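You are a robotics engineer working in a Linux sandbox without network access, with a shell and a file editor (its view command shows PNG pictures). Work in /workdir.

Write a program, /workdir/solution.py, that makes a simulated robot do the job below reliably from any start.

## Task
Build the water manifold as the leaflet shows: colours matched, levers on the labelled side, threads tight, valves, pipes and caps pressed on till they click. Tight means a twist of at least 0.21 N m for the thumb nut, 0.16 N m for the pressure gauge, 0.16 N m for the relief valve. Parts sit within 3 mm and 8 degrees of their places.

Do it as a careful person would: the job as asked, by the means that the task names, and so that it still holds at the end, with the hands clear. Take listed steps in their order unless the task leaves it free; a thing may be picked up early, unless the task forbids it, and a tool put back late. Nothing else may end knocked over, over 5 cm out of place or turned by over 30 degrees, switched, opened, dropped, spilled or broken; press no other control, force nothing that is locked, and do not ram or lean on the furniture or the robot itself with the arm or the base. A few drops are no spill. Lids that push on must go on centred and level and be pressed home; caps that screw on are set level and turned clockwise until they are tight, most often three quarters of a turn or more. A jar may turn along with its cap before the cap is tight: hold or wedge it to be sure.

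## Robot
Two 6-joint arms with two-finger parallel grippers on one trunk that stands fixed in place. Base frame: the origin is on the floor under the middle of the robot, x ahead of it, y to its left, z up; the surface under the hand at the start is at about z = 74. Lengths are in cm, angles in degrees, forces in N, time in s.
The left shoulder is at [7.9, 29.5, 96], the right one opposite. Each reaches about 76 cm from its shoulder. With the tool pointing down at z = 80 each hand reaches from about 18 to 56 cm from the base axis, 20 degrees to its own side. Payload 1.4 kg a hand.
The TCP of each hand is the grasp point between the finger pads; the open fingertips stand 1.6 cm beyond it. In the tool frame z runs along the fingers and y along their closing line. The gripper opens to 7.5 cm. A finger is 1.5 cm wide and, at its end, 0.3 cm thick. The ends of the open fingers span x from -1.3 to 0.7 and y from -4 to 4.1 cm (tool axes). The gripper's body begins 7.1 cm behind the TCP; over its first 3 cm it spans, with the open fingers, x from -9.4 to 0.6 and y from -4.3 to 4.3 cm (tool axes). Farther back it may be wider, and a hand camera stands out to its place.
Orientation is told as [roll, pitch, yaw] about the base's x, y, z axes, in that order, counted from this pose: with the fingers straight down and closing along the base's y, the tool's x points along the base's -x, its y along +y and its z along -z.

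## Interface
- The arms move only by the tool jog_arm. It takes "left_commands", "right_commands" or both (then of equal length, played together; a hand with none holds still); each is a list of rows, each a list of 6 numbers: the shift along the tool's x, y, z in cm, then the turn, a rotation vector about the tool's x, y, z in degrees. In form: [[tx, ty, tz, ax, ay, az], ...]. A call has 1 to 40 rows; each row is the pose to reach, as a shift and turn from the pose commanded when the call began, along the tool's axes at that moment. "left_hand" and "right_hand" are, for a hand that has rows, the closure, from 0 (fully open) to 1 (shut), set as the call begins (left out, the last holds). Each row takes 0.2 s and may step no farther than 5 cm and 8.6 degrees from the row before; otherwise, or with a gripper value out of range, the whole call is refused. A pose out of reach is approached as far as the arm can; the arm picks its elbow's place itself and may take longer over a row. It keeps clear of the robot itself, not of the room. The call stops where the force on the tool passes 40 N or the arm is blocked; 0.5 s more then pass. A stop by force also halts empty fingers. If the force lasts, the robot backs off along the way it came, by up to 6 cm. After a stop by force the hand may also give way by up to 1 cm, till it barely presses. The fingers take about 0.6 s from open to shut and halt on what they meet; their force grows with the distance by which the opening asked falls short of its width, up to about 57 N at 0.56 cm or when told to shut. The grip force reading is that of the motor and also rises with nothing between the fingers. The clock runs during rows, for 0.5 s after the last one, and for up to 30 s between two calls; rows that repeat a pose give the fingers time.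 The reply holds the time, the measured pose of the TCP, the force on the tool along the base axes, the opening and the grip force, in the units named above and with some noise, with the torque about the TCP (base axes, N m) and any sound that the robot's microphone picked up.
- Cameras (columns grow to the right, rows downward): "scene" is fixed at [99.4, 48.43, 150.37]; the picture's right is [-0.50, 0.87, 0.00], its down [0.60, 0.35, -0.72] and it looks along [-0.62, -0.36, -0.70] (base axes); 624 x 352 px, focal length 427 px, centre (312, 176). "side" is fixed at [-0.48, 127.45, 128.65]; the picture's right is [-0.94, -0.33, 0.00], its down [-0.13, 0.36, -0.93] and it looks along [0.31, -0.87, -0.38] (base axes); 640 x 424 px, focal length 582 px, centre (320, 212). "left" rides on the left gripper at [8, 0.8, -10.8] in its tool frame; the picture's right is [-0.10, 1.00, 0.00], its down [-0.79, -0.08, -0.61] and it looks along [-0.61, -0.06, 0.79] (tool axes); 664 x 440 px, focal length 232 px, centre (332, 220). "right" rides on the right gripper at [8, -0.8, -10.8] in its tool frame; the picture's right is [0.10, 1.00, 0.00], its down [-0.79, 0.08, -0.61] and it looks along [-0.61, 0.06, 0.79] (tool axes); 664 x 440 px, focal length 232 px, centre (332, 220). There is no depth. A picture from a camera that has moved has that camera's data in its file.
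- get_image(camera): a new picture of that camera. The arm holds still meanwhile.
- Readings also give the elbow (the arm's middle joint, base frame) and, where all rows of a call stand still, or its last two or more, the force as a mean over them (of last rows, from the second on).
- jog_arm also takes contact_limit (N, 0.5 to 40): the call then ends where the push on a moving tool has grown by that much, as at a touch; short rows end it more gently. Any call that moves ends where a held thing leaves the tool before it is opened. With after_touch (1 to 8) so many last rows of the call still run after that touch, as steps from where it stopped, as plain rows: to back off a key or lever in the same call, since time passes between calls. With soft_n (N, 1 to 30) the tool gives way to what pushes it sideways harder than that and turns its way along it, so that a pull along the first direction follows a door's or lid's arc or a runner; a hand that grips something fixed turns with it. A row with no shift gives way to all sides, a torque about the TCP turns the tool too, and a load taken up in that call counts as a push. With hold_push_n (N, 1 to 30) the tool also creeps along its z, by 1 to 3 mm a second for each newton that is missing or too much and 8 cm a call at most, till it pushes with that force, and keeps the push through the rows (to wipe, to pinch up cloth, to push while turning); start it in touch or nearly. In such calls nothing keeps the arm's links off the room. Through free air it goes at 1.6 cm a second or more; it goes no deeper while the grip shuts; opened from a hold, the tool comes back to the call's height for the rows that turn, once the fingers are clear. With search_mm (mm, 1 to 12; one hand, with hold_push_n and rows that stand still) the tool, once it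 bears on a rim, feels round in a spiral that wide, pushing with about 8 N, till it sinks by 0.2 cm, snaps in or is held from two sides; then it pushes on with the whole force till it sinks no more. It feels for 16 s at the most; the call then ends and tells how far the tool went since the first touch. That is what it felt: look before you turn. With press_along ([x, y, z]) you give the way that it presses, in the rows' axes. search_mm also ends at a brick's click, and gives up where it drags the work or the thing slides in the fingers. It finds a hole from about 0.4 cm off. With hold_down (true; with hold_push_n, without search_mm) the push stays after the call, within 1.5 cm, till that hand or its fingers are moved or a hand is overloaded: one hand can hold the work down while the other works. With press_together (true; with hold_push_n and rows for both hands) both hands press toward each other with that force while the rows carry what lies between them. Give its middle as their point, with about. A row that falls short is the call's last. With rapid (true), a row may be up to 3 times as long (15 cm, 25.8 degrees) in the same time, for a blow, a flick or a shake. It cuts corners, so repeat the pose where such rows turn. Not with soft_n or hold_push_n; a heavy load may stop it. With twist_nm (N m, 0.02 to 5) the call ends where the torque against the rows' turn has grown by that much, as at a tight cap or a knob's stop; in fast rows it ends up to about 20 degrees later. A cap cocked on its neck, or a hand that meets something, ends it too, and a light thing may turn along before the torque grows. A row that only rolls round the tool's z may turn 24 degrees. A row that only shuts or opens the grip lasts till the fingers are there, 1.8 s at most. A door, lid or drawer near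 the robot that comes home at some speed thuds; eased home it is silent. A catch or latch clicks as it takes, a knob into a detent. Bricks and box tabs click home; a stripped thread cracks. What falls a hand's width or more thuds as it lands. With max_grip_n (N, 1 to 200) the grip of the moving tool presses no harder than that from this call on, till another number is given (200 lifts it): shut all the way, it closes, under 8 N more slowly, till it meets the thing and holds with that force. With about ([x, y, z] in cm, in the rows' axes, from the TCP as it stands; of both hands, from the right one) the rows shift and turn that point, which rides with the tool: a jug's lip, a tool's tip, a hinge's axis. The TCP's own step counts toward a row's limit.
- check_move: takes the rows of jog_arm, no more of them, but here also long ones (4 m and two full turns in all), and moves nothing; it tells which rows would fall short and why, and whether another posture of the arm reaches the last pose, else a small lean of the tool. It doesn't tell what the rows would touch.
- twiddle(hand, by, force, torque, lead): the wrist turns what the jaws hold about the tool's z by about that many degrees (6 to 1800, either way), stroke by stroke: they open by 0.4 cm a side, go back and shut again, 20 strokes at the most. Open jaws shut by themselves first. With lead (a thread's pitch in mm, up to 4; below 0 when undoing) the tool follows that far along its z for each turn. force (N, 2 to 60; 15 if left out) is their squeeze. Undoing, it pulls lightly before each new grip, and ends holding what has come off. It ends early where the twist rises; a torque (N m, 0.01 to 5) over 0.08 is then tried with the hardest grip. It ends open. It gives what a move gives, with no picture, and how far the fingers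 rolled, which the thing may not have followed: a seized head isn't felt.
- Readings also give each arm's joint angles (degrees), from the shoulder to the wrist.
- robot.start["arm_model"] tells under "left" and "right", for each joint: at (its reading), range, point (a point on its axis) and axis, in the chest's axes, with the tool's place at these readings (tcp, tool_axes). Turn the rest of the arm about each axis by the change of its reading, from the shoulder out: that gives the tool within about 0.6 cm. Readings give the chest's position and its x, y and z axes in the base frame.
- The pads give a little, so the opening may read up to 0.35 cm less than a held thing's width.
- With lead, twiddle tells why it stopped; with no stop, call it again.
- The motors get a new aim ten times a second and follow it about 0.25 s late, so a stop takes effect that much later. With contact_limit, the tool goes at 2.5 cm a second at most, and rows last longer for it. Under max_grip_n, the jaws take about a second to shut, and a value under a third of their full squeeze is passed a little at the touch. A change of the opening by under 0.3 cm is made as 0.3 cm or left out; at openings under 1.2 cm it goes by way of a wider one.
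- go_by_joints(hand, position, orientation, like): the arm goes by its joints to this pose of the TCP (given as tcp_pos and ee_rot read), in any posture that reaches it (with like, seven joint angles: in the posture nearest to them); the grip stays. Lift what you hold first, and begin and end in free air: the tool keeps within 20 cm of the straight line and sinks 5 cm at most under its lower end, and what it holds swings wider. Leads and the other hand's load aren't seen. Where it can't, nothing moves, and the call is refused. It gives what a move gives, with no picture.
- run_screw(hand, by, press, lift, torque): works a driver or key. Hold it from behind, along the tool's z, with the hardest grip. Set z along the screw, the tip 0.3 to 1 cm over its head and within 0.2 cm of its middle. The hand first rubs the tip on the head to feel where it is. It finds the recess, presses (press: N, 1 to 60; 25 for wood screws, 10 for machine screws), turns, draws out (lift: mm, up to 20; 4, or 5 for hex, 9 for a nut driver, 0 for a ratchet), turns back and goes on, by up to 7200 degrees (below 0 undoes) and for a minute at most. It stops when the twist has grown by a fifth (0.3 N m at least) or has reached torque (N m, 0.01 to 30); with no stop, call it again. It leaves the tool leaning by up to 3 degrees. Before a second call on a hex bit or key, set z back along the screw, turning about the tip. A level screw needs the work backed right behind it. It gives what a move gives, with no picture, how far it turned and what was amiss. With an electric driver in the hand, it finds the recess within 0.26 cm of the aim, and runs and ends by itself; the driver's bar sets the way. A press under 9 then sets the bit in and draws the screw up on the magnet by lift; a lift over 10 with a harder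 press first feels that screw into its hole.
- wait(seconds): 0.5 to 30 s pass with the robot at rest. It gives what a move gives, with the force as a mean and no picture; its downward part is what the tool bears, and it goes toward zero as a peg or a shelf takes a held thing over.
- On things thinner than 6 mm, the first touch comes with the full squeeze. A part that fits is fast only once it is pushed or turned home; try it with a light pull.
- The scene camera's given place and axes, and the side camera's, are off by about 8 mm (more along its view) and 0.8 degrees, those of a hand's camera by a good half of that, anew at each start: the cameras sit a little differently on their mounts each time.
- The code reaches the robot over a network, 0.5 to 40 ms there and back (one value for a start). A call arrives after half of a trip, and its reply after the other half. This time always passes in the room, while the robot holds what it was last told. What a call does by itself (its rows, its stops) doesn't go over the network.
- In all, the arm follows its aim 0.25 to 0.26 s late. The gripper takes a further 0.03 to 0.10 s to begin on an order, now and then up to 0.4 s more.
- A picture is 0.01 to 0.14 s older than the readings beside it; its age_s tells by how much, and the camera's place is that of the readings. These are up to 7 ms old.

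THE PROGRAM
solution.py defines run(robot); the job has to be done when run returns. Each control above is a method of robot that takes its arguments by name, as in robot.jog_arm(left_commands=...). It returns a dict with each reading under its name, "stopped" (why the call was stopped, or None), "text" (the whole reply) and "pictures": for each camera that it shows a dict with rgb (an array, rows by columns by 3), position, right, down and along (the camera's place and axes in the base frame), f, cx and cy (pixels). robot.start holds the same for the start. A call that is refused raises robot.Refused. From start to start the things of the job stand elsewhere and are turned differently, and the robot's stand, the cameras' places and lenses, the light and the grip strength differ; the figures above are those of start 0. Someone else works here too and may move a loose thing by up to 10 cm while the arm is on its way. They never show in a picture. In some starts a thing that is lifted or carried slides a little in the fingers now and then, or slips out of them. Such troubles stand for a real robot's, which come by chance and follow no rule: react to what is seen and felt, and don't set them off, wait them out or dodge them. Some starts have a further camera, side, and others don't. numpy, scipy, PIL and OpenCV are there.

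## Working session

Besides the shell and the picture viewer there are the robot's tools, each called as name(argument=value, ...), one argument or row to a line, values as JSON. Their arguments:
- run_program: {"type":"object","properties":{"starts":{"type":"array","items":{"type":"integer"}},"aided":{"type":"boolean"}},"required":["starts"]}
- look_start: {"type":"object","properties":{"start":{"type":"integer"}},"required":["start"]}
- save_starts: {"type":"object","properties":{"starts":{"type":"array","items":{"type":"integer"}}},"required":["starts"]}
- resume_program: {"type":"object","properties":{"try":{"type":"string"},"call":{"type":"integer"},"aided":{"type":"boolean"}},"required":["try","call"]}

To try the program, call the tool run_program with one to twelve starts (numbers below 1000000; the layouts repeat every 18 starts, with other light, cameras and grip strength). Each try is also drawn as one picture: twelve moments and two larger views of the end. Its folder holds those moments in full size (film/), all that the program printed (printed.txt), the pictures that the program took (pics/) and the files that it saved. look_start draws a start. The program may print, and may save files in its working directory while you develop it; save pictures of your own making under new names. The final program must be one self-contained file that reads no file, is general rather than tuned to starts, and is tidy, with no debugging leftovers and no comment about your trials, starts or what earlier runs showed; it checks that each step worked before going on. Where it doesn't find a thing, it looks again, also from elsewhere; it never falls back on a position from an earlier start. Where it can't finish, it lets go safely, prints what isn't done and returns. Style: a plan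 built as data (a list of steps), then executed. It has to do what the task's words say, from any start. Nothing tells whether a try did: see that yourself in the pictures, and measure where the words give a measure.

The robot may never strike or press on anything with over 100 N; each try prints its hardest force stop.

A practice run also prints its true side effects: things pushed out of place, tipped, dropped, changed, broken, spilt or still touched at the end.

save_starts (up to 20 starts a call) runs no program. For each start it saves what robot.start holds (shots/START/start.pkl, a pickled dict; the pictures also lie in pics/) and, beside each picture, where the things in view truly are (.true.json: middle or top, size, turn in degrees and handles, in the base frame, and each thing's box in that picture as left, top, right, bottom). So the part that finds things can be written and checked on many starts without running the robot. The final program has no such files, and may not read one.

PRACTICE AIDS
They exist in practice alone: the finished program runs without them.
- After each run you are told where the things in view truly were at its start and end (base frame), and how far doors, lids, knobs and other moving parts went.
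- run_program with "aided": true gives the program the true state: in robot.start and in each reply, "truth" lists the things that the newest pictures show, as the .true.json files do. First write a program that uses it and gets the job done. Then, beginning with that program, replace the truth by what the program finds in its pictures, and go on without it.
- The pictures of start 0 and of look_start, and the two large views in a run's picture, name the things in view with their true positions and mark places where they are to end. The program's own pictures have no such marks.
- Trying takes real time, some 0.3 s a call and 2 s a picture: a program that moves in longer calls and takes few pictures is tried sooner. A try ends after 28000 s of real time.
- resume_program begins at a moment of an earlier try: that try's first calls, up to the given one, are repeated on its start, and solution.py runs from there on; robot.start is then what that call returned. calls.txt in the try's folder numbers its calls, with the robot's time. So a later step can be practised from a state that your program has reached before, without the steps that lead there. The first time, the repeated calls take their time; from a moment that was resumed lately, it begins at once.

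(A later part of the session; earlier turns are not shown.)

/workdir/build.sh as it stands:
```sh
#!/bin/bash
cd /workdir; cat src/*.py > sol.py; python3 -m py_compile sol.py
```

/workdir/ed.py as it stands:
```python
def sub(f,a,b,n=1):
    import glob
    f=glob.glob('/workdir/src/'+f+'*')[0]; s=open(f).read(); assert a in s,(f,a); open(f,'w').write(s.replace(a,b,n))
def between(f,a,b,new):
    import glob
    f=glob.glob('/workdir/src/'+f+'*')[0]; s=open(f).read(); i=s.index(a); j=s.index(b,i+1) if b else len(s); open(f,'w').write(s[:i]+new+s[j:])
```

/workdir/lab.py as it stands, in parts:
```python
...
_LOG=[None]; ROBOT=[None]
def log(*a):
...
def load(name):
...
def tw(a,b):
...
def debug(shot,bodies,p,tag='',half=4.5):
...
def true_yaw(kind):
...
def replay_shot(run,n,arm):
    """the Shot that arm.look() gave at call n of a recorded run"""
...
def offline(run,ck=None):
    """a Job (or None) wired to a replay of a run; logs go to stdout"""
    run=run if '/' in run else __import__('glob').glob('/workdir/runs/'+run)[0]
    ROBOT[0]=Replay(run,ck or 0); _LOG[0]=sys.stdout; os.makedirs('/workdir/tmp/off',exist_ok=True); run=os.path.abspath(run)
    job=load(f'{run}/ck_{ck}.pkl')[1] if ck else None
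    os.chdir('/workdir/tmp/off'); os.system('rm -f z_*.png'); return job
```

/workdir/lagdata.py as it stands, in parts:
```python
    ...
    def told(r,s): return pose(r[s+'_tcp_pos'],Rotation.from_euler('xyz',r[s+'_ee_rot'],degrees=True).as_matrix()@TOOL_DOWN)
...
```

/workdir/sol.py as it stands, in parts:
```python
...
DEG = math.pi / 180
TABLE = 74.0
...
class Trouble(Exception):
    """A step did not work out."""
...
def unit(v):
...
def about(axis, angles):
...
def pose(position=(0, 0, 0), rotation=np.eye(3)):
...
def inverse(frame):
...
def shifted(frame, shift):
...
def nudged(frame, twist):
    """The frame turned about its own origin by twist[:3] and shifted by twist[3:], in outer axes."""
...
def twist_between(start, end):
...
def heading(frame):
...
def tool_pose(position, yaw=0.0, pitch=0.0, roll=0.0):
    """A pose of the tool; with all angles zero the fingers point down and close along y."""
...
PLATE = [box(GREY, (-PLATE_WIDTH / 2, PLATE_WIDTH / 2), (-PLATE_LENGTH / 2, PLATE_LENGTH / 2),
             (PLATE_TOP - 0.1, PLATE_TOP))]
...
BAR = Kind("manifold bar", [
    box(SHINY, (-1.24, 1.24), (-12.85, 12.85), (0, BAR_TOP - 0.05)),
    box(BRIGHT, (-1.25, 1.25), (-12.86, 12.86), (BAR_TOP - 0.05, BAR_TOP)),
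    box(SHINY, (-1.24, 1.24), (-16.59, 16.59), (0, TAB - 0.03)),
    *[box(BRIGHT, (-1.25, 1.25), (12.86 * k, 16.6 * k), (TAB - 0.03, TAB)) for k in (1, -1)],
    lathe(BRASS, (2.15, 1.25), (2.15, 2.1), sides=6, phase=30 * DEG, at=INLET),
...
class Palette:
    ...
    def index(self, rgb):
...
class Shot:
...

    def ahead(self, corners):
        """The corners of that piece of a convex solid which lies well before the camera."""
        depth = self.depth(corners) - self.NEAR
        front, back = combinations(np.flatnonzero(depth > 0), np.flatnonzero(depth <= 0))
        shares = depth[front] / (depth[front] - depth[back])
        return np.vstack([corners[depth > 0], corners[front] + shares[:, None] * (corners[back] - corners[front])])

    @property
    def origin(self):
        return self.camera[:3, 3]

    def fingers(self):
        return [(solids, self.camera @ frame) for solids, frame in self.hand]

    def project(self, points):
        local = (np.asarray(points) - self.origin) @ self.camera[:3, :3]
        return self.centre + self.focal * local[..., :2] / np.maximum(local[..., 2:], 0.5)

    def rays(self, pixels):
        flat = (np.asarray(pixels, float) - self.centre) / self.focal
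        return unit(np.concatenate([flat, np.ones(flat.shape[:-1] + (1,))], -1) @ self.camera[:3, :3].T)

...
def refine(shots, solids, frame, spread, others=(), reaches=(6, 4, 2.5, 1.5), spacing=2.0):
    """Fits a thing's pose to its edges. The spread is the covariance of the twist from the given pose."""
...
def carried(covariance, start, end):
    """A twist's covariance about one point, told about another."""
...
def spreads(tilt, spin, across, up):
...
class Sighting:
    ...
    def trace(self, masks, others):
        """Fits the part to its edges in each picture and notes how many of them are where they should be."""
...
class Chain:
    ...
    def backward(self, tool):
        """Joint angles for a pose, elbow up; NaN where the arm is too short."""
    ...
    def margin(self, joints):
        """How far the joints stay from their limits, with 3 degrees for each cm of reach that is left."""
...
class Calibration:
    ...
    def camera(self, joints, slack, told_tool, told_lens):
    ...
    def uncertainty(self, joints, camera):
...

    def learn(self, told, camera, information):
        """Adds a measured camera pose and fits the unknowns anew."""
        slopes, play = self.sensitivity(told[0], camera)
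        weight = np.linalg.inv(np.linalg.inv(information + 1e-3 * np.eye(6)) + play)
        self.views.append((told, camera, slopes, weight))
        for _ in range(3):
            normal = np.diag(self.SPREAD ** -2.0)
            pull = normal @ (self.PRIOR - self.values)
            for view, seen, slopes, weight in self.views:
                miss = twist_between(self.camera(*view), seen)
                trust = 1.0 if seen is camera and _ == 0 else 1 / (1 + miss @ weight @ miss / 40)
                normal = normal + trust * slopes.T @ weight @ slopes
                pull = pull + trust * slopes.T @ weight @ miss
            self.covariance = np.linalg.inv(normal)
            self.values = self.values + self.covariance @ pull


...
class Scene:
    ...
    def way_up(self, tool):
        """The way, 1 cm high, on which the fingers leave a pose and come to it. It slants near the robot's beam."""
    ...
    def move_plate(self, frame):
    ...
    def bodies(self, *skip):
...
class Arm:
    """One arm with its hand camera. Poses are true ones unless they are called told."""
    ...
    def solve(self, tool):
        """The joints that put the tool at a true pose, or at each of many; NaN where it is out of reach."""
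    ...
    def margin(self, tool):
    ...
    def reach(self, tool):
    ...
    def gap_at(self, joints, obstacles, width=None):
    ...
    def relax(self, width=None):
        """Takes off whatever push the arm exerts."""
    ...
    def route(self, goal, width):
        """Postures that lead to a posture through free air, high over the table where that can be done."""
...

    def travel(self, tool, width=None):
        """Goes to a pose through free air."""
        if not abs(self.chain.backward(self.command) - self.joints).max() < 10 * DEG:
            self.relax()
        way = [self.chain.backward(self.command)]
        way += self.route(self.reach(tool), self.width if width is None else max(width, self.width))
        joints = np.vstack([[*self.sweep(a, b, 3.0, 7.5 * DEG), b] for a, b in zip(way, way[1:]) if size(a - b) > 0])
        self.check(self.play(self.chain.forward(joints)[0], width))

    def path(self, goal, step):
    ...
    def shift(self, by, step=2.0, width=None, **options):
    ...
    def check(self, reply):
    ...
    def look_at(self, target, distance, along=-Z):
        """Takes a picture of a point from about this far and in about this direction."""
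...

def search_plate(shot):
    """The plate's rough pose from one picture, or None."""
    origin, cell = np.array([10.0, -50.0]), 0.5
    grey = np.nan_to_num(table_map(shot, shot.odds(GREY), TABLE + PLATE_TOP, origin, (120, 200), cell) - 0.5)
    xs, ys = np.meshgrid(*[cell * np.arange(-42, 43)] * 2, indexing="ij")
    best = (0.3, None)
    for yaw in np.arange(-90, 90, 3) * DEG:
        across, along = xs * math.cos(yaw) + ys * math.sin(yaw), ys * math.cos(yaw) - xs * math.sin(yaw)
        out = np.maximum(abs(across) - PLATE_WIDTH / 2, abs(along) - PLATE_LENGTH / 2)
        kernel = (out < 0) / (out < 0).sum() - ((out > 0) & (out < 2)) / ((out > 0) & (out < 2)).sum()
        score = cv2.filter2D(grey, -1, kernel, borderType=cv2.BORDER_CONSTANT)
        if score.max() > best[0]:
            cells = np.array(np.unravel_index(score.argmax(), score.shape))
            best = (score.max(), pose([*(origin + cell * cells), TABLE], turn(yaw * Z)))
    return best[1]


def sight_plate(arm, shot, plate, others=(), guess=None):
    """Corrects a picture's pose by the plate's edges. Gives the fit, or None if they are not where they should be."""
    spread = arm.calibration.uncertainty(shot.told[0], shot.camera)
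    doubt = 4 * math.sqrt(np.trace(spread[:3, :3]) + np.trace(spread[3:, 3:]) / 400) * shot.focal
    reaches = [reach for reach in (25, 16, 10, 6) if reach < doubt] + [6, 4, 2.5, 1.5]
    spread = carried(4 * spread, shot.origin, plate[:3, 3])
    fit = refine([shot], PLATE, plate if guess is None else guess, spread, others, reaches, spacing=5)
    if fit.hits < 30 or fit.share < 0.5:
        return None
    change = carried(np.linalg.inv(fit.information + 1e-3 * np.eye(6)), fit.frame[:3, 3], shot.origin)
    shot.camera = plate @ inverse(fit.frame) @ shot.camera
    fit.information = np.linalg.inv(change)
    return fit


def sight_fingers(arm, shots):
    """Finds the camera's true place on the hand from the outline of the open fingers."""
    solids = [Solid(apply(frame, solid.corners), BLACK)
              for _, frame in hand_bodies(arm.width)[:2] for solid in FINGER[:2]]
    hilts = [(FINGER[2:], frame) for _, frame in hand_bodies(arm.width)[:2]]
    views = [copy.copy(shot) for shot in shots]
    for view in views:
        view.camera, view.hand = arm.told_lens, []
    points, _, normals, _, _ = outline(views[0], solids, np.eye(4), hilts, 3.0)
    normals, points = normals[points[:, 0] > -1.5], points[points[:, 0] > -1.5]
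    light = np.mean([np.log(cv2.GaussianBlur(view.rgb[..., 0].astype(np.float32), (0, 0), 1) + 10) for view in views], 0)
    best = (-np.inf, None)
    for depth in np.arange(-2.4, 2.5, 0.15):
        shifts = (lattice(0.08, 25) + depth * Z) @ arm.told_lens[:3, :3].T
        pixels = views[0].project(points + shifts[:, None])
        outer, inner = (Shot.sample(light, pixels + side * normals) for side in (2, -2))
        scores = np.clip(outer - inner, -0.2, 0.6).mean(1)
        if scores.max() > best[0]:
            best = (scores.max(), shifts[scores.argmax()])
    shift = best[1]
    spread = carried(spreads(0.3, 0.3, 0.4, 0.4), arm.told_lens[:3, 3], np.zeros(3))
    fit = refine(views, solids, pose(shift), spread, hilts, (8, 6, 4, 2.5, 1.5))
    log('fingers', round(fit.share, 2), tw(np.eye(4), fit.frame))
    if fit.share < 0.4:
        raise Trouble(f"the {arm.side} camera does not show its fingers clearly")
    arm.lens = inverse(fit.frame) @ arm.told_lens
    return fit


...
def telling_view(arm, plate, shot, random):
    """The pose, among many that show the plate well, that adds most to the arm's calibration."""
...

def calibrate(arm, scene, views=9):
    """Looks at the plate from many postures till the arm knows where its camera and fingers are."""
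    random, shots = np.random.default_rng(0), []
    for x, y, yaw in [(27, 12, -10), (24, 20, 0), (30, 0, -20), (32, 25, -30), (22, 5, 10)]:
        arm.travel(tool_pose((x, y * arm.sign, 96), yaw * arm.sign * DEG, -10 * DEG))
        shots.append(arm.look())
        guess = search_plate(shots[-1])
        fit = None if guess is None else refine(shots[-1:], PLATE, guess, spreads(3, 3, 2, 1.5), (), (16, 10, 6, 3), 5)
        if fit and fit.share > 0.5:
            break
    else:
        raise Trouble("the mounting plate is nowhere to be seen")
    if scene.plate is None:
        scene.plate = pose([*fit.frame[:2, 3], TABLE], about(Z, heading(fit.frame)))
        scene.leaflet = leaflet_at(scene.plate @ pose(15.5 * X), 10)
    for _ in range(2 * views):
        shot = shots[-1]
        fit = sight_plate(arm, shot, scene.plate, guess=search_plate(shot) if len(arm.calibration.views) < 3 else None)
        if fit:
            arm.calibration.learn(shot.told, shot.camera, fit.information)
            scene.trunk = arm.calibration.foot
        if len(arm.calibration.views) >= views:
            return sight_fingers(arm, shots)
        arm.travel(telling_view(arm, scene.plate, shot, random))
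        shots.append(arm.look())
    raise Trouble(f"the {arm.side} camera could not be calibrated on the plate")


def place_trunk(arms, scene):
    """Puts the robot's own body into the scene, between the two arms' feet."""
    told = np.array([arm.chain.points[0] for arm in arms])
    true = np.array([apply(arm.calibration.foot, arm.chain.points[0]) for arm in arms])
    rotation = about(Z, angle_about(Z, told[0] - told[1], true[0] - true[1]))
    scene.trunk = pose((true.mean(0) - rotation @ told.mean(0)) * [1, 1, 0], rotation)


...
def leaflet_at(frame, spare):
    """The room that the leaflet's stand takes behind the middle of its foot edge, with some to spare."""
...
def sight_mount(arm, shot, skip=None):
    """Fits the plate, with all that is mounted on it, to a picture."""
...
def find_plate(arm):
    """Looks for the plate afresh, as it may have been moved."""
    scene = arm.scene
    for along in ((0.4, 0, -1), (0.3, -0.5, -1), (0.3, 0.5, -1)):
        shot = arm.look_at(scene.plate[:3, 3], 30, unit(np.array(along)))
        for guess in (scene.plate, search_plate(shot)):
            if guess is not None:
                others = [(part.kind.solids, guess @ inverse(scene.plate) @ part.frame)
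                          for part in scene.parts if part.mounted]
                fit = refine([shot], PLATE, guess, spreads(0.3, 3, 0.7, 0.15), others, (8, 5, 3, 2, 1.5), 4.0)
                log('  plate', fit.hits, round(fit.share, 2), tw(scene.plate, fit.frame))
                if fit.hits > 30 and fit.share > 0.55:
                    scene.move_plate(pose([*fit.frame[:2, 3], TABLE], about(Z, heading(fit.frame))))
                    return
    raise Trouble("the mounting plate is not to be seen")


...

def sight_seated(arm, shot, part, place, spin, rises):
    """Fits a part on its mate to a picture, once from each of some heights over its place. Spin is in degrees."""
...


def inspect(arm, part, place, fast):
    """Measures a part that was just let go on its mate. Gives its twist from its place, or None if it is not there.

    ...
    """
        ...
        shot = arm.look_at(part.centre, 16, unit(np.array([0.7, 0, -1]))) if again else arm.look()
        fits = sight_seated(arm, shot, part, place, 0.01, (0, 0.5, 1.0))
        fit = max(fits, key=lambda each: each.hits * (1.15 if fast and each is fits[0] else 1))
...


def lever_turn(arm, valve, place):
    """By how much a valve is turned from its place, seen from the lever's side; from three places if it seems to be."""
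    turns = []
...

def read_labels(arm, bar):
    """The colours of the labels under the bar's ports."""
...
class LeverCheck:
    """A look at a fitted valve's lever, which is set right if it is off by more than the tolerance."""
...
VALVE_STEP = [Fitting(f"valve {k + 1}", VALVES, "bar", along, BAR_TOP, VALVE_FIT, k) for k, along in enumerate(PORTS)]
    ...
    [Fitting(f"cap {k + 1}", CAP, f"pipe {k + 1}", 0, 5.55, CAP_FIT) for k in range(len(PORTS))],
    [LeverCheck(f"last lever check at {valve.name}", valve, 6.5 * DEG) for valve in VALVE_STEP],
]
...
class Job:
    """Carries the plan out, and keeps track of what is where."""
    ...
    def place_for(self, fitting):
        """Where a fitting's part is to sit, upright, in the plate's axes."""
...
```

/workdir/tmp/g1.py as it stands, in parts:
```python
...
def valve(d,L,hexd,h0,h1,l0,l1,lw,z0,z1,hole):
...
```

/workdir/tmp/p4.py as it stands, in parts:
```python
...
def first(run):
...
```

View /workdir/tmp/a.png

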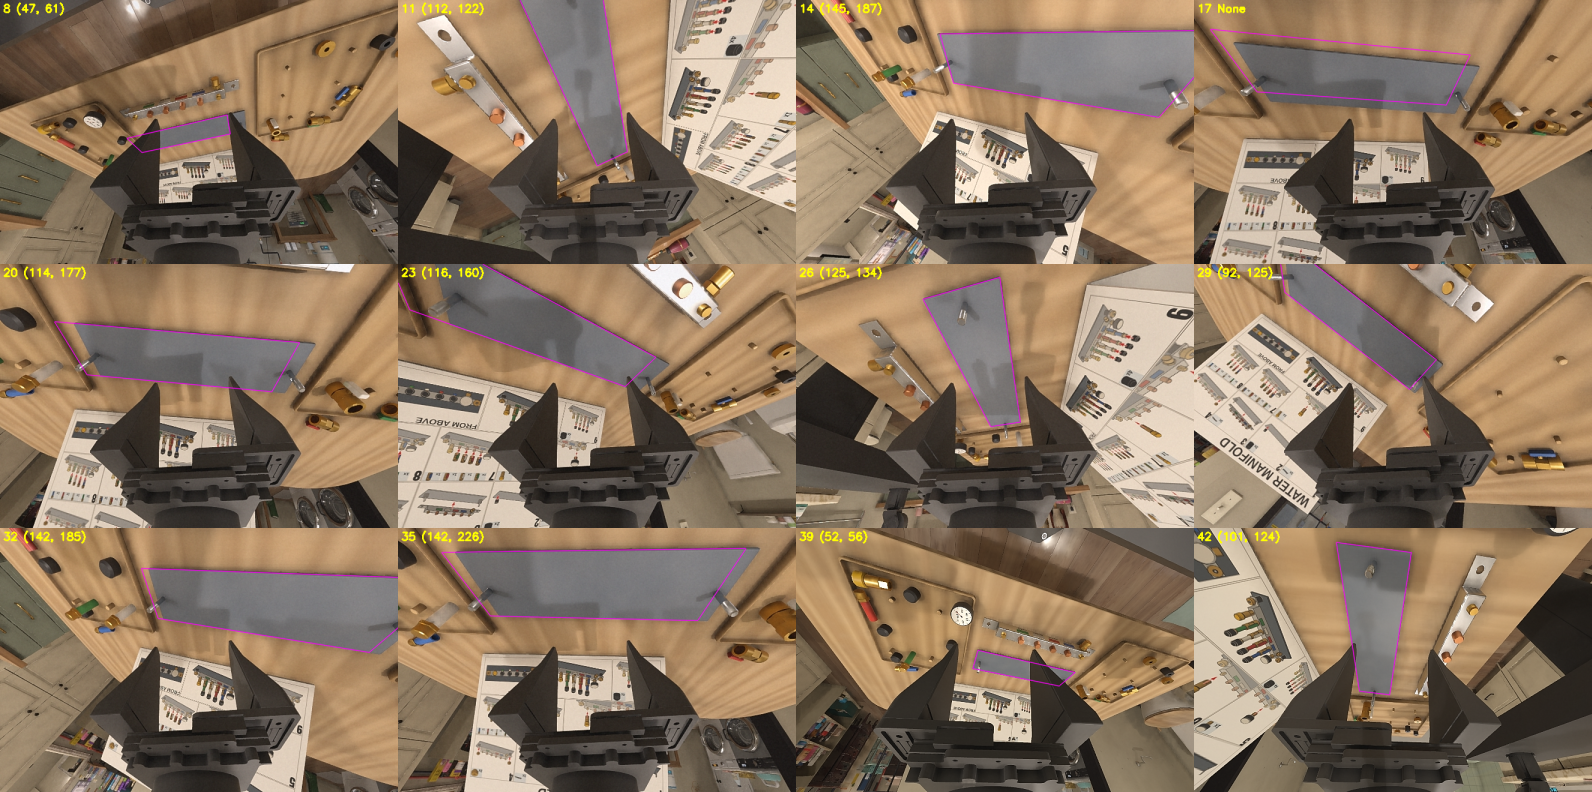

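```bash
cd /workdir && grep -n "sight_plate\|\.views" src/*.py && ./py - <<'E'
from ed import *
between('60','def sight_plate(','def sight_fingers(','''def sight_plate(arm, shot, plate):
    """Fits the plate to a picture, both from where it should be and from where it seems to be.

    Gives the better fit, or None if too little of the outline shows to tell the camera's pose.
    """
    spread = arm.calibration.uncertainty(shot.told[0], shot.camera)
    doubt = 4 * math.sqrt(np.trace(spread[:3, :3]) + np.trace(spread[3:, 3:]) / 400) * shot.focal
    reaches = [reach for reach in (25, 16, 10, 6) if reach < doubt] + [6, 4, 2.5, 1.5]
    fits = [refine([shot], PLATE, plate, carried(4 * spread, shot.origin, plate[:3, 3]), (), reaches, 5)]
    if (guess := search_plate(shot)) is not None:
        fits.append(refine([shot], PLATE, guess, spreads(4, 3, 2, 2), (), (16, 10, 6, 4, 2.5, 1.5), 5))
    fit = max(fits, key=lambda each: each.hits * (1.05 if each is fits[0] else 1))
    spread = carried(np.linalg.inv(fit.information + 1e-3 * np.eye(6)), fit.frame[:3, 3], shot.origin)
    log('  plate view', [each.hits for each in fits], fit.total, np.sqrt(np.diag(spread)[3:]))
    if fit.hits < 30 or fit.share < 0.5 or np.trace(spread[3:, 3:]) > 1.5:
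        return None
    fit.information = np.linalg.inv(spread)
    return fit


''')
between('60','def calibrate(','def place_trunk(','''def calibrate(arm, scene, views=9):
    """Looks at the plate from many postures till the arm knows where its camera and fingers are."""
    random, shots, anchored = np.random.default_rng(0), [], scene.plate is not None
    for x, y, yaw in [(27, 12, -10), (24, 20, 0), (30, 0, -20), (32, 25, -30), (22, 5, 10)]:
        arm.travel(tool_pose((x, y * arm.sign, 96), yaw * arm.sign * DEG, -10 * DEG))
        shots.append(arm.look())
        guess = search_plate(shots[-1])
        fit = None if guess is None else refine(shots[-1:], PLATE, guess, spreads(3, 3, 2, 1.5), (), (16, 10, 6, 3), 5)
        if fit and fit.share > 0.5:
            break
    else:
        raise Trouble("the mounting plate is nowhere to be seen")
    for tries_left in range(2 * views, -1, -1):
        shot = shots[-1]
        sighting = sight_plate(arm, shot, scene.plate if anchored else fit.frame)
        if not anchored:
            scene.plate, anchored = on_table((sighting or fit).frame), sighting is not None
            scene.leaflet = leaflet_at(scene.plate @ pose(15.5 * X), 10)
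        if sighting:
            arm.calibration.learn(shot.told, scene.plate @ inverse(sighting.frame) @ shot.camera, sighting.information)
            scene.trunk = arm.calibration.foot
        if arm.calibration.agreeing >= (views if tries_left else views - 3):
            return sight_fingers(arm, shots)
        arm.travel(telling_view(arm, scene.plate, shot, random))
        shots.append(arm.look())
    raise Trouble(f"the {arm.side} camera could not be calibrated on the plate")


''')
sub('60','def search_plate(shot):','''def on_table(frame):
    return pose([*frame[:2, 3], TABLE], about(Z, heading(frame)))


def search_plate(shot):''')
sub('80','scene.move_plate(pose([*fit.frame[:2, 3], TABLE], about(Z, heading(fit.frame))))','scene.move_plate(on_table(fit.frame))')
sub('40','''    def learn(self''','''    @property
    def agreeing(self):
        """How many of the views the calibration explains."""
        misses = [(twist_between(self.camera(*view), seen), weight) for view, seen, _, weight in self.views]
        return sum(miss @ weight @ miss < 60 for miss, weight in misses)

    def learn(self''')
E
./build.sh; cat > tmp/r3.py <<'E'
from lab import *
import lab,dev,rec,glob
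for run in sorted(glob.glob('/workdir/runs/'+sys.argv[1]+'_start*')):
    L=rec.load(run); S=dev.shots(run); job=None
    offline(run); R=lab.ROBOT[0]; lab._LOG[0]=open('/dev/null','w') if len(sys.argv)<3 else sys.stdout
    job=Job(R); ends=[int(l.split(']')[0][1:]) for l in open(run+'/dbg.txt') if '] fingers' in l]
    old=load(sorted(glob.glob(run+'/ck_*'),key=lambda f:int(f.split('_')[-1][:-4]))[0])[1]
    for arm,oarm,e in zip(job.arms,old.arms,ends):
        todo=[(n,p,last) for n,c,p,last in S if c==arm.side and 5<n<=e]
        def look():
            if not todo: raise EOFError
            n,p,last=todo.pop(0); p=dict(p); p['rgb']=dev.rgb(p)
            class Q:
                def wait(s,**k): return last
                def get_image(s,camera): return {'pictures':{camera:p}}
            arm.robot=Q(); return Arm.look(arm)
        arm.look=look; arm.travel=lambda *a:None; sol.telling_view=lambda *a:None
        try: calibrate(arm,job.scene)
        except EOFError: pass
        c=arm.calibration
        chi=lambda c:[round((lambda m:m@w@m)(twist_between(c.camera(*v),s))) for v,s,_,w in c.views]
        print(run[-12:],arm.side,job.scene.plate[:2,3],c.agreeing,chi(c),'old',chi(oarm.calibration),c.values[17:],oarm.calibration.values[17:])
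E
./py tmp/r3.py 032
```

```text
src/40_arm.py:85:        self.chain, self.values, self.views = chain, self.PRIOR.copy(), []
src/40_arm.py:132:        self.views.append((told, camera, slopes, weight))
src/40_arm.py:136:            for view, seen, slopes, weight in self.views:
src/60_world.py:27:def sight_plate(arm, shot, plate, others=(), guess=None):
src/60_world.py:120:        fit = sight_plate(arm, shot, scene.plate, guess=search_plate(shot) if len(arm.calibration.views) < 3 else None)
src/60_world.py:124:        if len(arm.calibration.views) >= views:
032_start101 left [49.58  3.83] 9 [15, 5, 2, 1, 21, 2, 2, 1, 2] old [1106, 7, 351, 1, 213, 7, 4, 11, 21] [ 0.03  0.95 -0.22] [-0.56  1.14  1.04]
032_start101 right [49.58  3.83] 9 [27, 6, 5, 1, 2, 2, 1, 2, 2] old [26, 9, 2, 1, 1, 1, 1, 3, 2] [-0.13 -0.26  0.64] [-0.12 -0.25  0.64]
032_start103 left [44.38 -3.89] 9 [9, 6, 3, 2, 2, 1, 9, 1, 1] old [10, 13, 3, 1, 2, 1, 9, 0, 2] [-0.17 -0.35  0.79] [-0.19 -0.38  0.81]
032_start103 right [44.38 -3.89] 9 [18, 2, 6, 2, 6, 2, 4, 2, 1] old [17, 11, 6, 2, 3, 2, 4, 2, 1] [-0.14  0.56  0.33] [-0.16  0.57  0.33]
032_start104 left [44.41  4.38] 9 [4, 1, 2, 1, 3, 2, 2, 1, 0] old [5, 1, 3, 1, 3, 2, 2, 1, 0] [-0.35  0.56  0.61] [-0.34  0.55  0.62]
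032_start104 right [44.41  4.38] 9 [3, 4, 3, 6, 3, 2, 4, 2, 1] old [1, 3, 5, 7, 3, 1, 4, 2, 1] [-0.3   0.6   0.26] [-0.27  0.56  0.22]
/032_start90 left [45.92  5.51] 9 [23, 9, 8, 5, 1, 3, 2, 1, 14] old [18, 9, 5, 3, 1, 1, 2, 1, 4] [-0.4   0.36  0.41] [-0.4   0.38  0.4 ]
/032_start90 right [45.92  5.51] 9 [19, 2, 21, 8, 2, 2, 3, 38, 2] old [19, 1, 1, 4, 1, 3, 2, 3, 2] [-0.33 -0.31  0.29] [-0.26 -0.28  0.31]
/032_start91 left [36.24 -2.46] 9 [10, 7, 4, 2, 1, 3, 58, 1, 3] old [7, 5, 5, 2, 2, 1, 6, 1, 3] [-0.35  1.35 -0.04] [-0.36  1.38  0.05]
/032_start91 right [36.24 -2.46] 9 [15, 5, 5, 2, 4, 1, 3, 3, 1] old [14, 5, 5, 2, 3, 1, 3, 4, 2] [ 0.42 -0.52 -0.07] [ 0.42 -0.52 -0.08]
/032_start92 left [44.85  8.81] 9 [2, 1, 4, 1, 3, 2, 2, 3, 4] old [3, 1, 6, 1, 3, 2, 2, 3, 4] [-0.63 -0.06  0.83] [-0.63 -0.06  0.82]
/032_start92 right [44.85  8.81] 9 [5, 3, 2, 2, 2, 1, 1, 1, 2] old [3, 3, 1, 2, 3, 1, 2, 1, 2] [-0.75 -0.34 -0.02] [-0.76 -0.33 -0.01]
/032_start93 left [35.57 -5.6 ] 9 [0, 3, 1, 1, 4, 2, 2, 1, 0] old [0, 2, 1, 1, 4, 2, 2, 1, 1] [ 0.58  0.34 -0.2 ] [ 0.57  0.34 -0.21]
/032_start93 right [35.57 -5.6 ] 9 [10, 5, 3, 8, 3, 2, 4, 2, 1] old [10, 10, 1, 10, 4, 1, 4, 3, 1] [0.07 0.33 0.32] [0.03 0.33 0.37]
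/032_start94 left [36.14 -0.48] 9 [8, 5, 2, 3, 6, 2, 3, 4, 4] old [8, 5, 2, 3, 7, 2, 3, 4, 4] [-0.75  0.96  0.83] [-0.75  0.96  0.83]
/032_start94 right [36.14 -0.48] 9 [3, 6, 4, 8, 1, 2, 2, 6, 1] old [3, 5, 6, 7, 1, 3, 2, 6, 1] [-0.46 -0.23 -0.19] [-0.46 -0.22 -0.18]
/032_start95 left [35.72 11.11] 9 [5, 11, 4, 1, 8, 4, 3, 1, 3] old [5, 10, 5, 1, 8, 4, 3, 1, 3] [-0.33 -0.13 -0.43] [-0.33 -0.13 -0.43]
/032_start95 right [35.72 11.11] 9 [10, 1, 6, 4, 2, 5, 5, 3, 2] old [5, 1, 5, 4, 2, 4, 5, 3, 2] [-0.07  0.27  0.08] [-0.06  0.26  0.06]
/032_start96 left [45.53 14.9 ] 9 [22, 6, 2, 2, 1, 4, 43, 0, 3] old [22, 7, 2, 2, 1, 3, 3, 0, 3] [ 0.54 -0.26 -0.37] [ 0.54 -0.27 -0.29]
/032_start96 right [45.53 14.9 ] 9 [2, 7, 12, 2, 2, 1, 4, 3, 4] old [3, 8, 9, 2, 2, 1, 4, 3, 5] [-0.33 -0.14  0.34] [-0.34 -0.13  0.35]
/032_start97 left [50.89 13.88] 9 [13, 5, 2, 1, 1, 1, 4, 3, 1] old [10, 5, 2, 1, 1, 1, 3, 3, 1] [ 0.06 -0.52 -0.37] [ 0.04 -0.5  -0.36]
/032_start97 right [50.89 13.88] 9 [5, 1, 1, 2, 1, 5, 1, 3, 2] old [4, 1, 1, 2, 1, 1, 1, 3, 2] [ 0.09 -0.12  0.05] [ 0.11 -0.12  0.02]
/032_start98 left [38.66 -0.74] 9 [27, 1, 3, 1, 1, 6, 1, 1, 2] old [18, 2, 4, 2, 1, 6, 0, 0, 2] [-0.17 -0.51  0.64] [-0.17 -0.5   0.63]
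/032_start98 right [38.66 -0.74] 9 [10, 2, 2, 2, 3, 2, 1, 2, 1] old [9, 6, 3, 3, 2, 3, 1, 3, 2] [0.06 0.77 0.03] [0.06 0.79 0.08]
```

```bash
cd /workdir && ./py - <<'E'
from ed import *
between('60','''    fit = max(fits, key=lambda each: each.hits * (1.05''','def sight_fingers(','''    for fit in fits:
        spread = carried(np.linalg.inv(fit.information + 1e-3 * np.eye(6)), fit.frame[:3, 3], shot.origin)
        log('  plate view', fit.hits, fit.total, np.sqrt(np.diag(spread)[3:]))
        if fit.hits > max(30, 0.85 * fits[-1].hits) and fit.share > 0.5 and np.trace(spread[3:, 3:]) < 1.5:
            fit.information = np.linalg.inv(spread)
            return fit
    return None


''')
sub('60','''    Gives the better fit, or None if too little of the outline shows to tell the camera's pose.''','''    Gives a fit with what it tells of the camera's pose, or None if too little of the outline shows for that.''')
between('80','def sight_seated(','def inspect(','''def sight_seated(arm, shot, part, place, starts, spin=0.01):
    """Fits a part on its mate to a picture, once from each of some twists from its place. Spin is in degrees."""
    scene, kind = arm.scene, part.kind
    shot.camera = scene.plate @ inverse(sight_mount(arm, shot, part).frame) @ shot.camera
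    spread = spreads(0.3, 0.3, 0.1, 0.3) if kind is BAR else spreads(2, spin, 0.06, 0.3)
    return [refine([shot], kind.solids, nudged(scene.plate @ place, start), spread, scene.bodies(part), (4, 2.5, 1.5))
            for start in starts]


''')
sub('80','fits = sight_seated(arm, shot, part, place, 0.01, (0, 0.5, 1.0))','fits = sight_seated(arm, shot, part, place, np.outer([0, 0.5, 1.0], np.r_[0, 0, 0, Z]))')
between('80','def lever_turn(','def read_labels(','''def lever_turn(arm, valve, place, tolerance):
    """By how much a valve is turned from its place, seen from the lever's side; from three places if it seems far off."""
    turns, spins = [], np.r_[0, -6, 6, -12, 12, -20:-90:-10, 20:90:10] * DEG
    for aside in (0, -0.5, 0.5):
        shot = arm.look_at(valve.centre, 17, unit(arm.scene.plate[:3, :3] @ [0.9, aside, -1]))
        fits = sight_seated(arm, shot, valve, place, np.outer(spins, np.r_[Z, 0, 0, 0]), 6)
        fit = max(fits, key=lambda each: each.hits * each.share * (1.1 if each is fits[0] else 1))
        log('  lever', fit.hits, fit.total, tw(arm.scene.plate @ place, fit.frame), 'from', shot.origin - valve.centre, true_yaw(valve.kind))
        debug(shot, [(valve.kind.solids, fit.frame)], valve.centre, 'lever')
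        if fit.hits > 25 and fit.share > 0.45:
            turns.append(twist_between(arm.scene.plate @ place, fit.frame)[2])
            if abs(turns[-1]) < tolerance - DEG:
                return turns[-1]
    if not turns:
        raise Trouble(f"the lever of the {valve.kind.name} is not to be seen")
    return np.median(turns)


''')
sub('90','''valve, place)
        valve.frame''','''valve, place, check.tolerance)
        valve.frame''')
sub('90','LeverCheck(f"last lever check at {valve.name}", valve, 6.5 * DEG)','LeverCheck(f"last lever check at {valve.name}", valve, 7 * DEG)')
sub('50','''    def travel(self, tool, width=None):
        """Goes to a pose through free air."""
        if not abs(self.chain.backward(self.command) - self.joints).max() < 10 * DEG:
            self.relax()
        way = [self.chain.backward(self.command)]
        way += self.route(self.reach(tool), self.width if width is None else max(width, self.width))
''','''    def back_out(self, width):
        """Draws a hand that is close to things straight up or back, till its fingers have room for this opening."""
        obstacles, tool = self.scene.obstacles(self.held), self.tool
        if self.gap_at(self.joints, obstacles, width) > 0.4:
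            return
        least = min(self.gap_at(self.joints, obstacles) - 0.15, 0.4)
        for far, way in itertools.product(range(1, 13), (self.scene.way_up(tool), -tool[:3, 2])):
            joints = self.solve(shifted(tool, np.linspace(0, far, 2 * far + 1)[:, None] * way))
            if (self.chain.margin(joints).min() > 0 and self.gap_at(joints[-1], obstacles, width) > 0.9
                    and self.gap_at(joints, obstacles) > least):
                log('  back out', far, way, round(least, 2))
                return self.check(self.shift(far * way, 1.0))

    def travel(self, tool, width=None):
        """Goes to a pose through free air."""
        widest = self.width if width is None else max(width, self.width)
        if not abs(self.chain.backward(self.command) - self.joints).max() < 10 * DEG:
            self.relax()
        self.back_out(widest)
        way = [self.chain.backward(self.command), *self.route(self.reach(tool), widest)]
''')
E
./build.sh; ./py tmp/r3.py 032 | cut -c1-150; cat > tmp/r4.py <<'E'
from lab import *
import lab,dev,rec,glob,re
lab._LOG[0]=open('/dev/null','w'); errs=[]
for run in sorted(glob.glob('/workdir/runs/'+sys.argv[1]+'_start*')):
    cks=sorted(int(f.split('_')[-1][:-4]) for f in glob.glob(run+'/ck_*')); S={n:(c,p,l) for n,c,p,l in dev.shots(run)}; out=[]; name=None
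    for l in open(run+'/dbg.txt'):
        if m:=re.search(r'checkpoint == .*lever check at (valve \d)',l): name=m[1]; ck=int(l[1:l.index(']')])
        if m:=re.search(r'^\[(\d+)\]   lever (\d+) .*TRUE (\S+)',l):
            n=int(m[1]); job=load(f'{run}/ck_{ck}.pkl')[1]; c,p,last=S[n]; arm=[a for a in job.arms if a.side==c][0]
            if int(m[2])==0: continue
            sh,_=replay_shot(run,n,arm) if 0 else (None,None)
            p=dict(p); p['rgb']=dev.rgb(p)
            class Q:
                def wait(s,**k): return last
                def get_image(s,camera): return {'pictures':{camera:p}}
            arm.robot=Q(); arm.joints=None; arm.look_at=lambda *a:Arm.look(arm)
            f=[f for f in VALVE_STEP if f.name==name][0]; t0=time.time()
            try: t=lever_turn(arm,job.parts[name],job.place_for(f),1)/DEG
            except Trouble: t=np.nan
            out.append(round(t-float(m[3]),1)); errs.append(out[-1])
    print(run[-12:],np.array(out),round(time.time()-t0,2) if out else '')
print(np.nanstd(errs),np.nanmax(np.abs(errs)),np.isnan(errs).sum())
E
./py tmp/r4.py 032
```

```text
032_start101 left [49.58  3.83] 9 [15, 4, 1, 1, 3, 2, 2, 0, 3] old [1106, 7, 351, 1, 213, 7, 4, 11, 21] [-0.    0.95 -0.09] [-0.56  1.14  1.04]
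032_start101 right [49.58  3.83] 9 [27, 6, 5, 1, 2, 2, 1, 2, 2] old [26, 9, 2, 1, 1, 1, 1, 3, 2] [-0.13 -0.26  0.64] [-0.12 -0.25  0.64]
032_start103 left [44.38 -3.89] 9 [9, 6, 3, 2, 2, 1, 9, 1, 1] old [10, 13, 3, 1, 2, 1, 9, 0, 2] [-0.17 -0.35  0.79] [-0.19 -0.38  0.81]
032_start103 right [44.38 -3.89] 9 [18, 2, 6, 2, 6, 2, 4, 2, 1] old [17, 11, 6, 2, 3, 2, 4, 2, 1] [-0.14  0.56  0.33] [-0.16  0.57  0.33]
032_start104 left [44.41  4.38] 9 [4, 1, 2, 1, 3, 2, 2, 1, 0] old [5, 1, 3, 1, 3, 2, 2, 1, 0] [-0.35  0.56  0.61] [-0.34  0.55  0.62]
032_start104 right [44.41  4.38] 9 [3, 4, 3, 6, 3, 2, 4, 2, 1] old [1, 3, 5, 7, 3, 1, 4, 2, 1] [-0.3   0.6   0.26] [-0.27  0.56  0.22]
/032_start90 left [45.92  5.51] 9 [20, 10, 6, 3, 1, 1, 2, 1, 4] old [18, 9, 5, 3, 1, 1, 2, 1, 4] [-0.41  0.4   0.36] [-0.4   0.38  0.4 ]
/032_start90 right [45.92  5.51] 9 [17, 1, 1, 3, 2, 3, 3, 3, 2] old [19, 1, 1, 4, 1, 3, 2, 3, 2] [-0.27 -0.28  0.34] [-0.26 -0.28  0.31]
/032_start91 left [36.24 -2.46] 9 [9, 5, 5, 2, 2, 2, 7, 1, 3] old [7, 5, 5, 2, 2, 1, 6, 1, 3] [-0.35  1.37  0.  ] [-0.36  1.38  0.05]
/032_start91 right [36.24 -2.46] 9 [15, 5, 5, 2, 4, 1, 3, 3, 1] old [14, 5, 5, 2, 3, 1, 3, 4, 2] [ 0.42 -0.52 -0.07] [ 0.42 -0.52 -0.08]
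/032_start92 left [44.85  8.81] 9 [2, 1, 4, 1, 3, 2, 2, 3, 4] old [3, 1, 6, 1, 3, 2, 2, 3, 4] [-0.63 -0.06  0.83] [-0.63 -0.06  0.82]
/032_start92 right [44.85  8.81] 9 [5, 3, 2, 2, 2, 1, 1, 1, 2] old [3, 3, 1, 2, 3, 1, 2, 1, 2] [-0.75 -0.34 -0.02] [-0.76 -0.33 -0.01]
/032_start93 left [35.57 -5.6 ] 9 [0, 3, 1, 1, 4, 2, 2, 1, 0] old [0, 2, 1, 1, 4, 2, 2, 1, 1] [ 0.58  0.34 -0.2 ] [ 0.57  0.34 -0.21]
/032_start93 right [35.57 -5.6 ] 9 [10, 5, 3, 8, 3, 2, 4, 2, 1] old [10, 10, 1, 10, 4, 1, 4, 3, 1] [0.07 0.33 0.32] [0.03 0.33 0.37]
/032_start94 left [36.14 -0.48] 9 [8, 5, 2, 3, 6, 2, 3, 4, 4] old [8, 5, 2, 3, 7, 2, 3, 4, 4] [-0.75  0.96  0.83] [-0.75  0.96  0.83]
/032_start94 right [36.14 -0.48] 9 [3, 6, 4, 8, 1, 2, 2, 6, 1] old [3, 5, 6, 7, 1, 3, 2, 6, 1] [-0.46 -0.23 -0.19] [-0.46 -0.22 -0.18]
/032_start95 left [35.72 11.11] 9 [5, 11, 4, 1, 8, 4, 3, 1, 3] old [5, 10, 5, 1, 8, 4, 3, 1, 3] [-0.33 -0.13 -0.43] [-0.33 -0.13 -0.43]
/032_start95 right [35.72 11.11] 9 [10, 1, 6, 4, 2, 5, 5, 3, 2] old [5, 1, 5, 4, 2, 4, 5, 3, 2] [-0.07  0.27  0.08] [-0.06  0.26  0.06]
/032_start96 left [45.53 14.9 ] 9 [24, 7, 2, 2, 0, 4, 3, 0, 3] old [22, 7, 2, 2, 1, 3, 3, 0, 3] [ 0.54 -0.27 -0.32] [ 0.54 -0.27 -0.29]
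/032_start96 right [45.53 14.9 ] 9 [2, 7, 12, 2, 2, 1, 4, 3, 4] old [3, 8, 9, 2, 2, 1, 4, 3, 5] [-0.33 -0.14  0.34] [-0.34 -0.13  0.35]
/032_start97 left [50.89 13.88] 9 [13, 5, 2, 1, 1, 1, 4, 3, 1] old [10, 5, 2, 1, 1, 1, 3, 3, 1] [ 0.06 -0.52 -0.37] [ 0.04 -0.5  -0.36]
/032_start97 right [50.89 13.88] 9 [5, 1, 1, 2, 1, 1, 1, 3, 2] old [4, 1, 1, 2, 1, 1, 1, 3, 2] [ 0.1  -0.12  0.04] [ 0.11 -0.12  0.02]
/032_start98 left [38.66 -0.74] 9 [27, 1, 3, 1, 1, 6, 1, 1, 2] old [18, 2, 4, 2, 1, 6, 0, 0, 2] [-0.17 -0.51  0.64] [-0.17 -0.5   0.63]
/032_start98 right [38.66 -0.74] 9 [10, 2, 2, 2, 3, 2, 1, 2, 1] old [9, 6, 3, 3, 2, 3, 1, 3, 2] [0.06 0.77 0.03] [0.06 0.79 0.08]
032_start101 [] 
032_start103 [-0.9 -1.8 -0.3 -1.1 -1.  -0.5 -0.4 -0.4] 0.49
032_start104 [-0.7 -0.3 -0.1  1.2 -1.5  0.3 -2.1  0.9] 0.34
/032_start90 [-1.  -0.5 -0.1  1.3 -1.1  0.7  0.6  0.5 -0.  -0.3] 0.4
/032_start91 [ 0.1 -0.4  1.2 -0.1 -0.2 -0.7 -0.2  2.4 -1.1  1.7 -0.  -0.8] 0.49
/032_start92 [] 
/032_start93 [-1.  -0.7  0.7 -1.1  0.2 -1.3  0.5  0.3 -0.6 -0.1 -0.2 -1.8 -0.9 -0.3 -0.5  0.6 -0.2 -0.5  0. ] 0.56
/032_start94 [-0.7 -0.9  1.1 -0.5 -0.5 -1.  -1.5 -1.9 -1.4 -2.5 -1.  -1.2] 0.34
/032_start95 [] 
/032_start96 [-0.6  0.6  0.1  0.1 -0.2 -0.2 -0.7  0.1] 0.39
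/032_start97 [-1.1 -0.4 -0.9  0.1  0.8 -1.1  0.1  0. ] 0.53
/032_start98 [-0.9 -1.1 -0.9 -0.6 -0.1 -0.2 -0.2 -0.8  0.2  0.5  0.2  0.4] 0.65
0.8169451013035988 2.5 0
```

```bash
cd /workdir && cat > tmp/r5.py <<'E'
import sys; sys.path.insert(0,'tmp')
from p4 import *
lab._LOG[0]=sys.stdout
for run in sorted(glob.glob('runs/03[12]_start*'),key=lambda r:int(r.split('start')[-1])%18):
    job=first(run); sc=job.scene; goal=sc.plate@job.place_for(PLAN[1][0]); out=[]
    for a in job.arms:
        best=[]
        for L in (0,-10,-20,-30,-35,-40,-45):
            m=-9
            for spin in (0,180):
                t=goal@tool_pose((0,0,3.7+1),spin*DEG,L*DEG*(1 if spin==0 else -1))
                m=max(m,min(a.margin(t),a.margin(shifted(t,4*Z)))/DEG)
            best.append(round(m))
        out.append(best)
    print(run[5:],int(run.split('start')[-1])%18,out)
E
./py tmp/r5.py; W=200 ./lg 031_start83 0 400 "step\|sink" | grep -a "carry manifold"; grep -a "carry manifold" runs/032*/dbg.txt
```

```text
032_start90 0 [[2, 12, 22, 32, 37, 42, 47], [-9, -9, 8, 18, 23, 27, 32]]
031_start73 1 [[19, 28, 36, 44, 48, 52, 53], [23, 31, 40, 48, 52, 56, 53]]
032_start91 1 [[19, 27, 35, 43, 47, 51, 54], [23, 31, 39, 47, 52, 56, 53]]
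032_start92 2 [[11, 22, 32, 43, 49, 54, 54], [-9, -9, -9, 4, 9, 13, 17]]
032_start93 3 [[6, 13, 21, 29, 32, 36, 40], [25, 35, 45, 54, 54, 50, 45]]
031_start75 3 [[5, 13, 21, 29, 32, 36, 40], [26, 36, 45, 55, 54, 49, 45]]
032_start94 4 [[19, 27, 35, 43, 48, 52, 52], [20, 29, 37, 46, 51, 55, 54]]
031_start77 5 [[29, 41, 51, 53, 48, 44, 40], [-5, 7, 14, 21, 25, 29, 32]]
032_start95 5 [[28, 40, 50, 53, 49, 45, 40], [-5, 6, 14, 21, 25, 29, 32]]
031_start78 6 [[12, 23, 34, 46, 52, 56, 51], [-9, -9, -6, -5, -5, 4, 8]]
032_start96 6 [[12, 23, 34, 46, 51, 56, 51], [-9, -9, -5, -5, -5, 4, 8]]
031_start79 7 [[1, 13, 24, 36, 42, 48, 54], [-9, -9, -9, -9, -9, -9, -9]]
032_start97 7 [[1, 12, 24, 36, 42, 48, 54], [-9, -9, -9, -9, -9, -9, -9]]
032_start98 8 [[4, 13, 22, 31, 36, 40, 45], [8, 17, 27, 36, 41, 46, 50]]
031_start81 9 [[7, 14, 22, 30, 33, 37, 41], [28, 37, 46, 55, 53, 49, 45]]
031_start82 10 [[6, 13, 21, 29, 32, 36, 40], [29, 38, 48, 56, 51, 47, 43]]
032_start101 11 [[-9, -9, 7, 17, 23, 28, 33], [-9, -9, -9, 8, 13, 18, 22]]
031_start83 11 [[-9, -9, 10, 21, 26, 31, 37], [-9, -9, -9, 8, 13, 18, 23]]
031_start84 12 [[23, 33, 43, 53, 55, 50, 46], [-9, -9, 3, 11, 15, 20, 24]]
032_start103 13 [[-9, 7, 17, 27, 32, 37, 41], [-9, 9, 19, 29, 34, 39, 44]]
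031_start86 14 [[-9, 11, 21, 32, 37, 42, 47], [-9, -9, 5, 15, 20, 24, 29]]
032_start104 14 [[1, 11, 21, 31, 37, 42, 47], [-9, -9, 5, 15, 20, 25, 29]]
031_start87 15 [[-9, 4, 13, 23, 28, 33, 38], [-9, 4, 14, 24, 30, 35, 40]]
031_start89 17 [[3, 12, 21, 30, 35, 40, 44], [6, 16, 25, 35, 39, 44, 49]]
[219] carry manifold bar [37.02 -1.86 76.18] 1.0 l w5.97 -15>-15
runs/032_start103/dbg.txt:[201]  carry manifold bar [28.41 -4.05 76.22] 1.0 r w5.97 0>0 stop[34. -4.]u
runs/032_start103/dbg.txt:[235]  carry manifold bar [34.43 -3.54 76.15] 1.0 r w5.97 -15>-15
runs/032_start104/dbg.txt:[204]  carry manifold bar [32.09  4.2  76.15] 1.0 l w5.97 -15>-15
runs/032_start90/dbg.txt:[220]  carry manifold bar [30.38  3.71 76.21] 1.0 l w5.97 0>0 stop[36.  5.]u
runs/032_start90/dbg.txt:[256]  carry manifold bar [36.15  4.92 76.15] 1.0 l w5.97 -15>-15
runs/032_start91/dbg.txt:[208]  carry manifold bar [21.   -4.43 76.21] 1.0 r w5.97 0>0
runs/032_start93/dbg.txt:[207]  carry manifold bar [21.01 -4.47 76.21] 1.0 r w5.97 0>0
runs/032_start94/dbg.txt:[208]  carry manifold bar [20.3  -2.13 76.22] 1.0 r w5.97 -5>-5
runs/032_start96/dbg.txt:[200]  carry manifold bar [32.74 14.17 76.18] 1.0 l w5.97 -10>-10
runs/032_start97/dbg.txt:[208]  carry manifold bar [35.21 15.58 76.17] 1.0 l w5.97 -15>-15
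runs/032_start98/dbg.txt:[204]  carry manifold bar [25.58 -1.05 76.21] 1.0 r w5.97 0>0
```

```bash
cd /workdir && for s in 94 96; do echo == $s; grep -a "TROUBLE\|!!" runs/032_start$s/dbg.txt | grep -v "torque grew" | cut -c1-160; done; W=190 ./lg 032_start94 1870 2000 "step\|sink\|press\|held\|mount" | head -70
```

```text
== 94
[454] TROUBLE thumb nut at the far end the fingers did not shut on the thumb nut as they should 
[459] TROUBLE thumb nut at the far end the thumb nut is not where it was 
[1630] TROUBLE pipe 4 the fingers do not get down to the green pipe 
[1658] TROUBLE pipe 4 the fingers do not get down to the green pipe 
[1891] TROUBLE cap 3 the test cap is not where it was 
[1912] TROUBLE cap 3 the right arm was stopped: a row fell short 
[1927] TROUBLE cap 3 the fingers do not get down to the test cap 
[1992] TROUBLE cap 4 the right arm was stopped: a row fell short 
== 96
[824] TROUBLE valve 2 the left arm was stopped: a row fell short 
[1489]    !! right stopped in row 1 (right hand): the arm was blocked; the commanded pose is now the measured one  [-5.8 -5.5  1.9]
[1494] TROUBLE pipe 4 the green pipe is not home yet 
[1599] TROUBLE cap 2 the fingers do not get down to the test cap 
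[1665] TROUBLE cap 3 the test cap is not where it was 
[1691] TROUBLE cap 3 the fingers do not get down to the test cap 
[1884] inspect [66, 67, 20] 70 [-0.17 -0.03 0. 0.01 0.01 -0.09] T(0.0 2.1 15.0 t0 y-39)
[1884] checkpoint == cap 3 sim 2525.2
[1884] carry test cap [22.84 -41.29 75.83] 1.0 r w2.66 10>10
[1890] track test cap -0.99 0.0 0 [0. 0. 0. 0. 0. 0.]
[1890] track test cap -1.0 0.0 0 [0. 0. 0. -0.26 0.24 0. ]
[1891] TROUBLE cap 3 the test cap is not where it was 
[1891] checkpoint == cap 3 sim 2537.2
[1908] found test cap [26.5 -40.79 75.61] 1.0 0.83 0.95
[1908] survey 5 missing [] trays {1: array([-0. , -9. , 31.5]), -1: array([-0. , -1.75, -33. ])}
[1908] carry test cap [26.5 -40.79 75.61] 1.0 r w2.66 10>10
[1911] track test cap 0.96 0.96 46 [0.01 0.01 -0. 0. -0.02 0.16]
[1911] track test cap 0.96 0.96 46 [0.01 0.01 -0. 0. -0.03 0.14]
[1912] TROUBLE cap 3 the right arm was stopped: a row fell short 
[1914] checkpoint == cap 3 sim 2563.7
[1914] carry test cap [45.61 -42.68 75.63] 1.0 r w2.66 -15>-15
[1917] track test cap 0.86 0.81 56 [-0.01 0.01 -0. -0.18 -0.18 0.03]
[1917] track test cap 0.86 0.83 57 [-0.01 0.01 -0. -0.17 -0.18 0.02]
[1921] track test cap 0.84 0.74 106 [-0.01 0.03 -0. -0.01 0.03 0.08]
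[1921] track test cap 0.84 0.74 106 [-0.01 0.03 -0. -0.01 0.03 0.08]
[1927] down [1.21 0.28 -0.28 -0.24 0.05 -0.76] open 5.27 F[-2. 2. 2.]
[1927] TROUBLE cap 3 the fingers do not get down to the test cap 
[1929] checkpoint == cap 3 sim 2580.6
[1938] found test cap [45.44 -43.34 75.63] 1.0 0.9 0.8
[1938] examined test cap [45.44 -43.34 75.63] tilt 0 0.8 TRUE [21.5, -40.2, 75.5] tilt 0
[1938] carry test cap [45.44 -43.34 75.63] 1.0 r w2.66 -20>-20
[1941] track test cap 0.85 0.85 60 [0.01 -0. 0. -0.2 0.25 0.02]
[1941] track test cap 0.85 0.85 61 [0. 0. -0. -0.2 0.26 0.02]
[1945] track test cap 0.81 0.82 119 [0. 0.01 -0. 0.01 -0.02 -0.03]
[1945] track test cap 0.81 0.82 119 [0. 0.01 0. 0.01 -0.02 -0.03]
[1950] down [-0.19 0.18 -0.02 -0.08 -0.01 0. ] open 5.27 F[-3. 2. 2.]
[1951] shut 2.58 2.66 [-0.17 0.09 0.01 -0. 0.03 0. ]
[1972] is in? [0.38 -0.22 -0.01 0.13 0.09 0.1 ]
[1972] most push 42
[1988] inspect [68, 69, 21] 74 [-0.11 0.16 -0. 0.03 0.01 0.02] T(0.0 2.1 15.0 t0 y-39)
[1988] checkpoint == cap 4 sim 2642.7
[1988] carry test cap [26.51 -40.82 75.76] 1.0 r w2.66 10>10
[1991] track test cap 0.96 0.96 47 [0. -0. 0. -0.2 -0.12 0.05]
[1991] track test cap 0.96 0.96 47 [0. 0. 0. -0.2 -0.12 0.05]
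[1992] TROUBLE cap 4 the right arm was stopped: a row fell short 
[1994] checkpoint == cap 4 sim 2655.2
[1994] carry test cap [26.31 -40.94 75.81] 1.0 r w2.66 15>15
```

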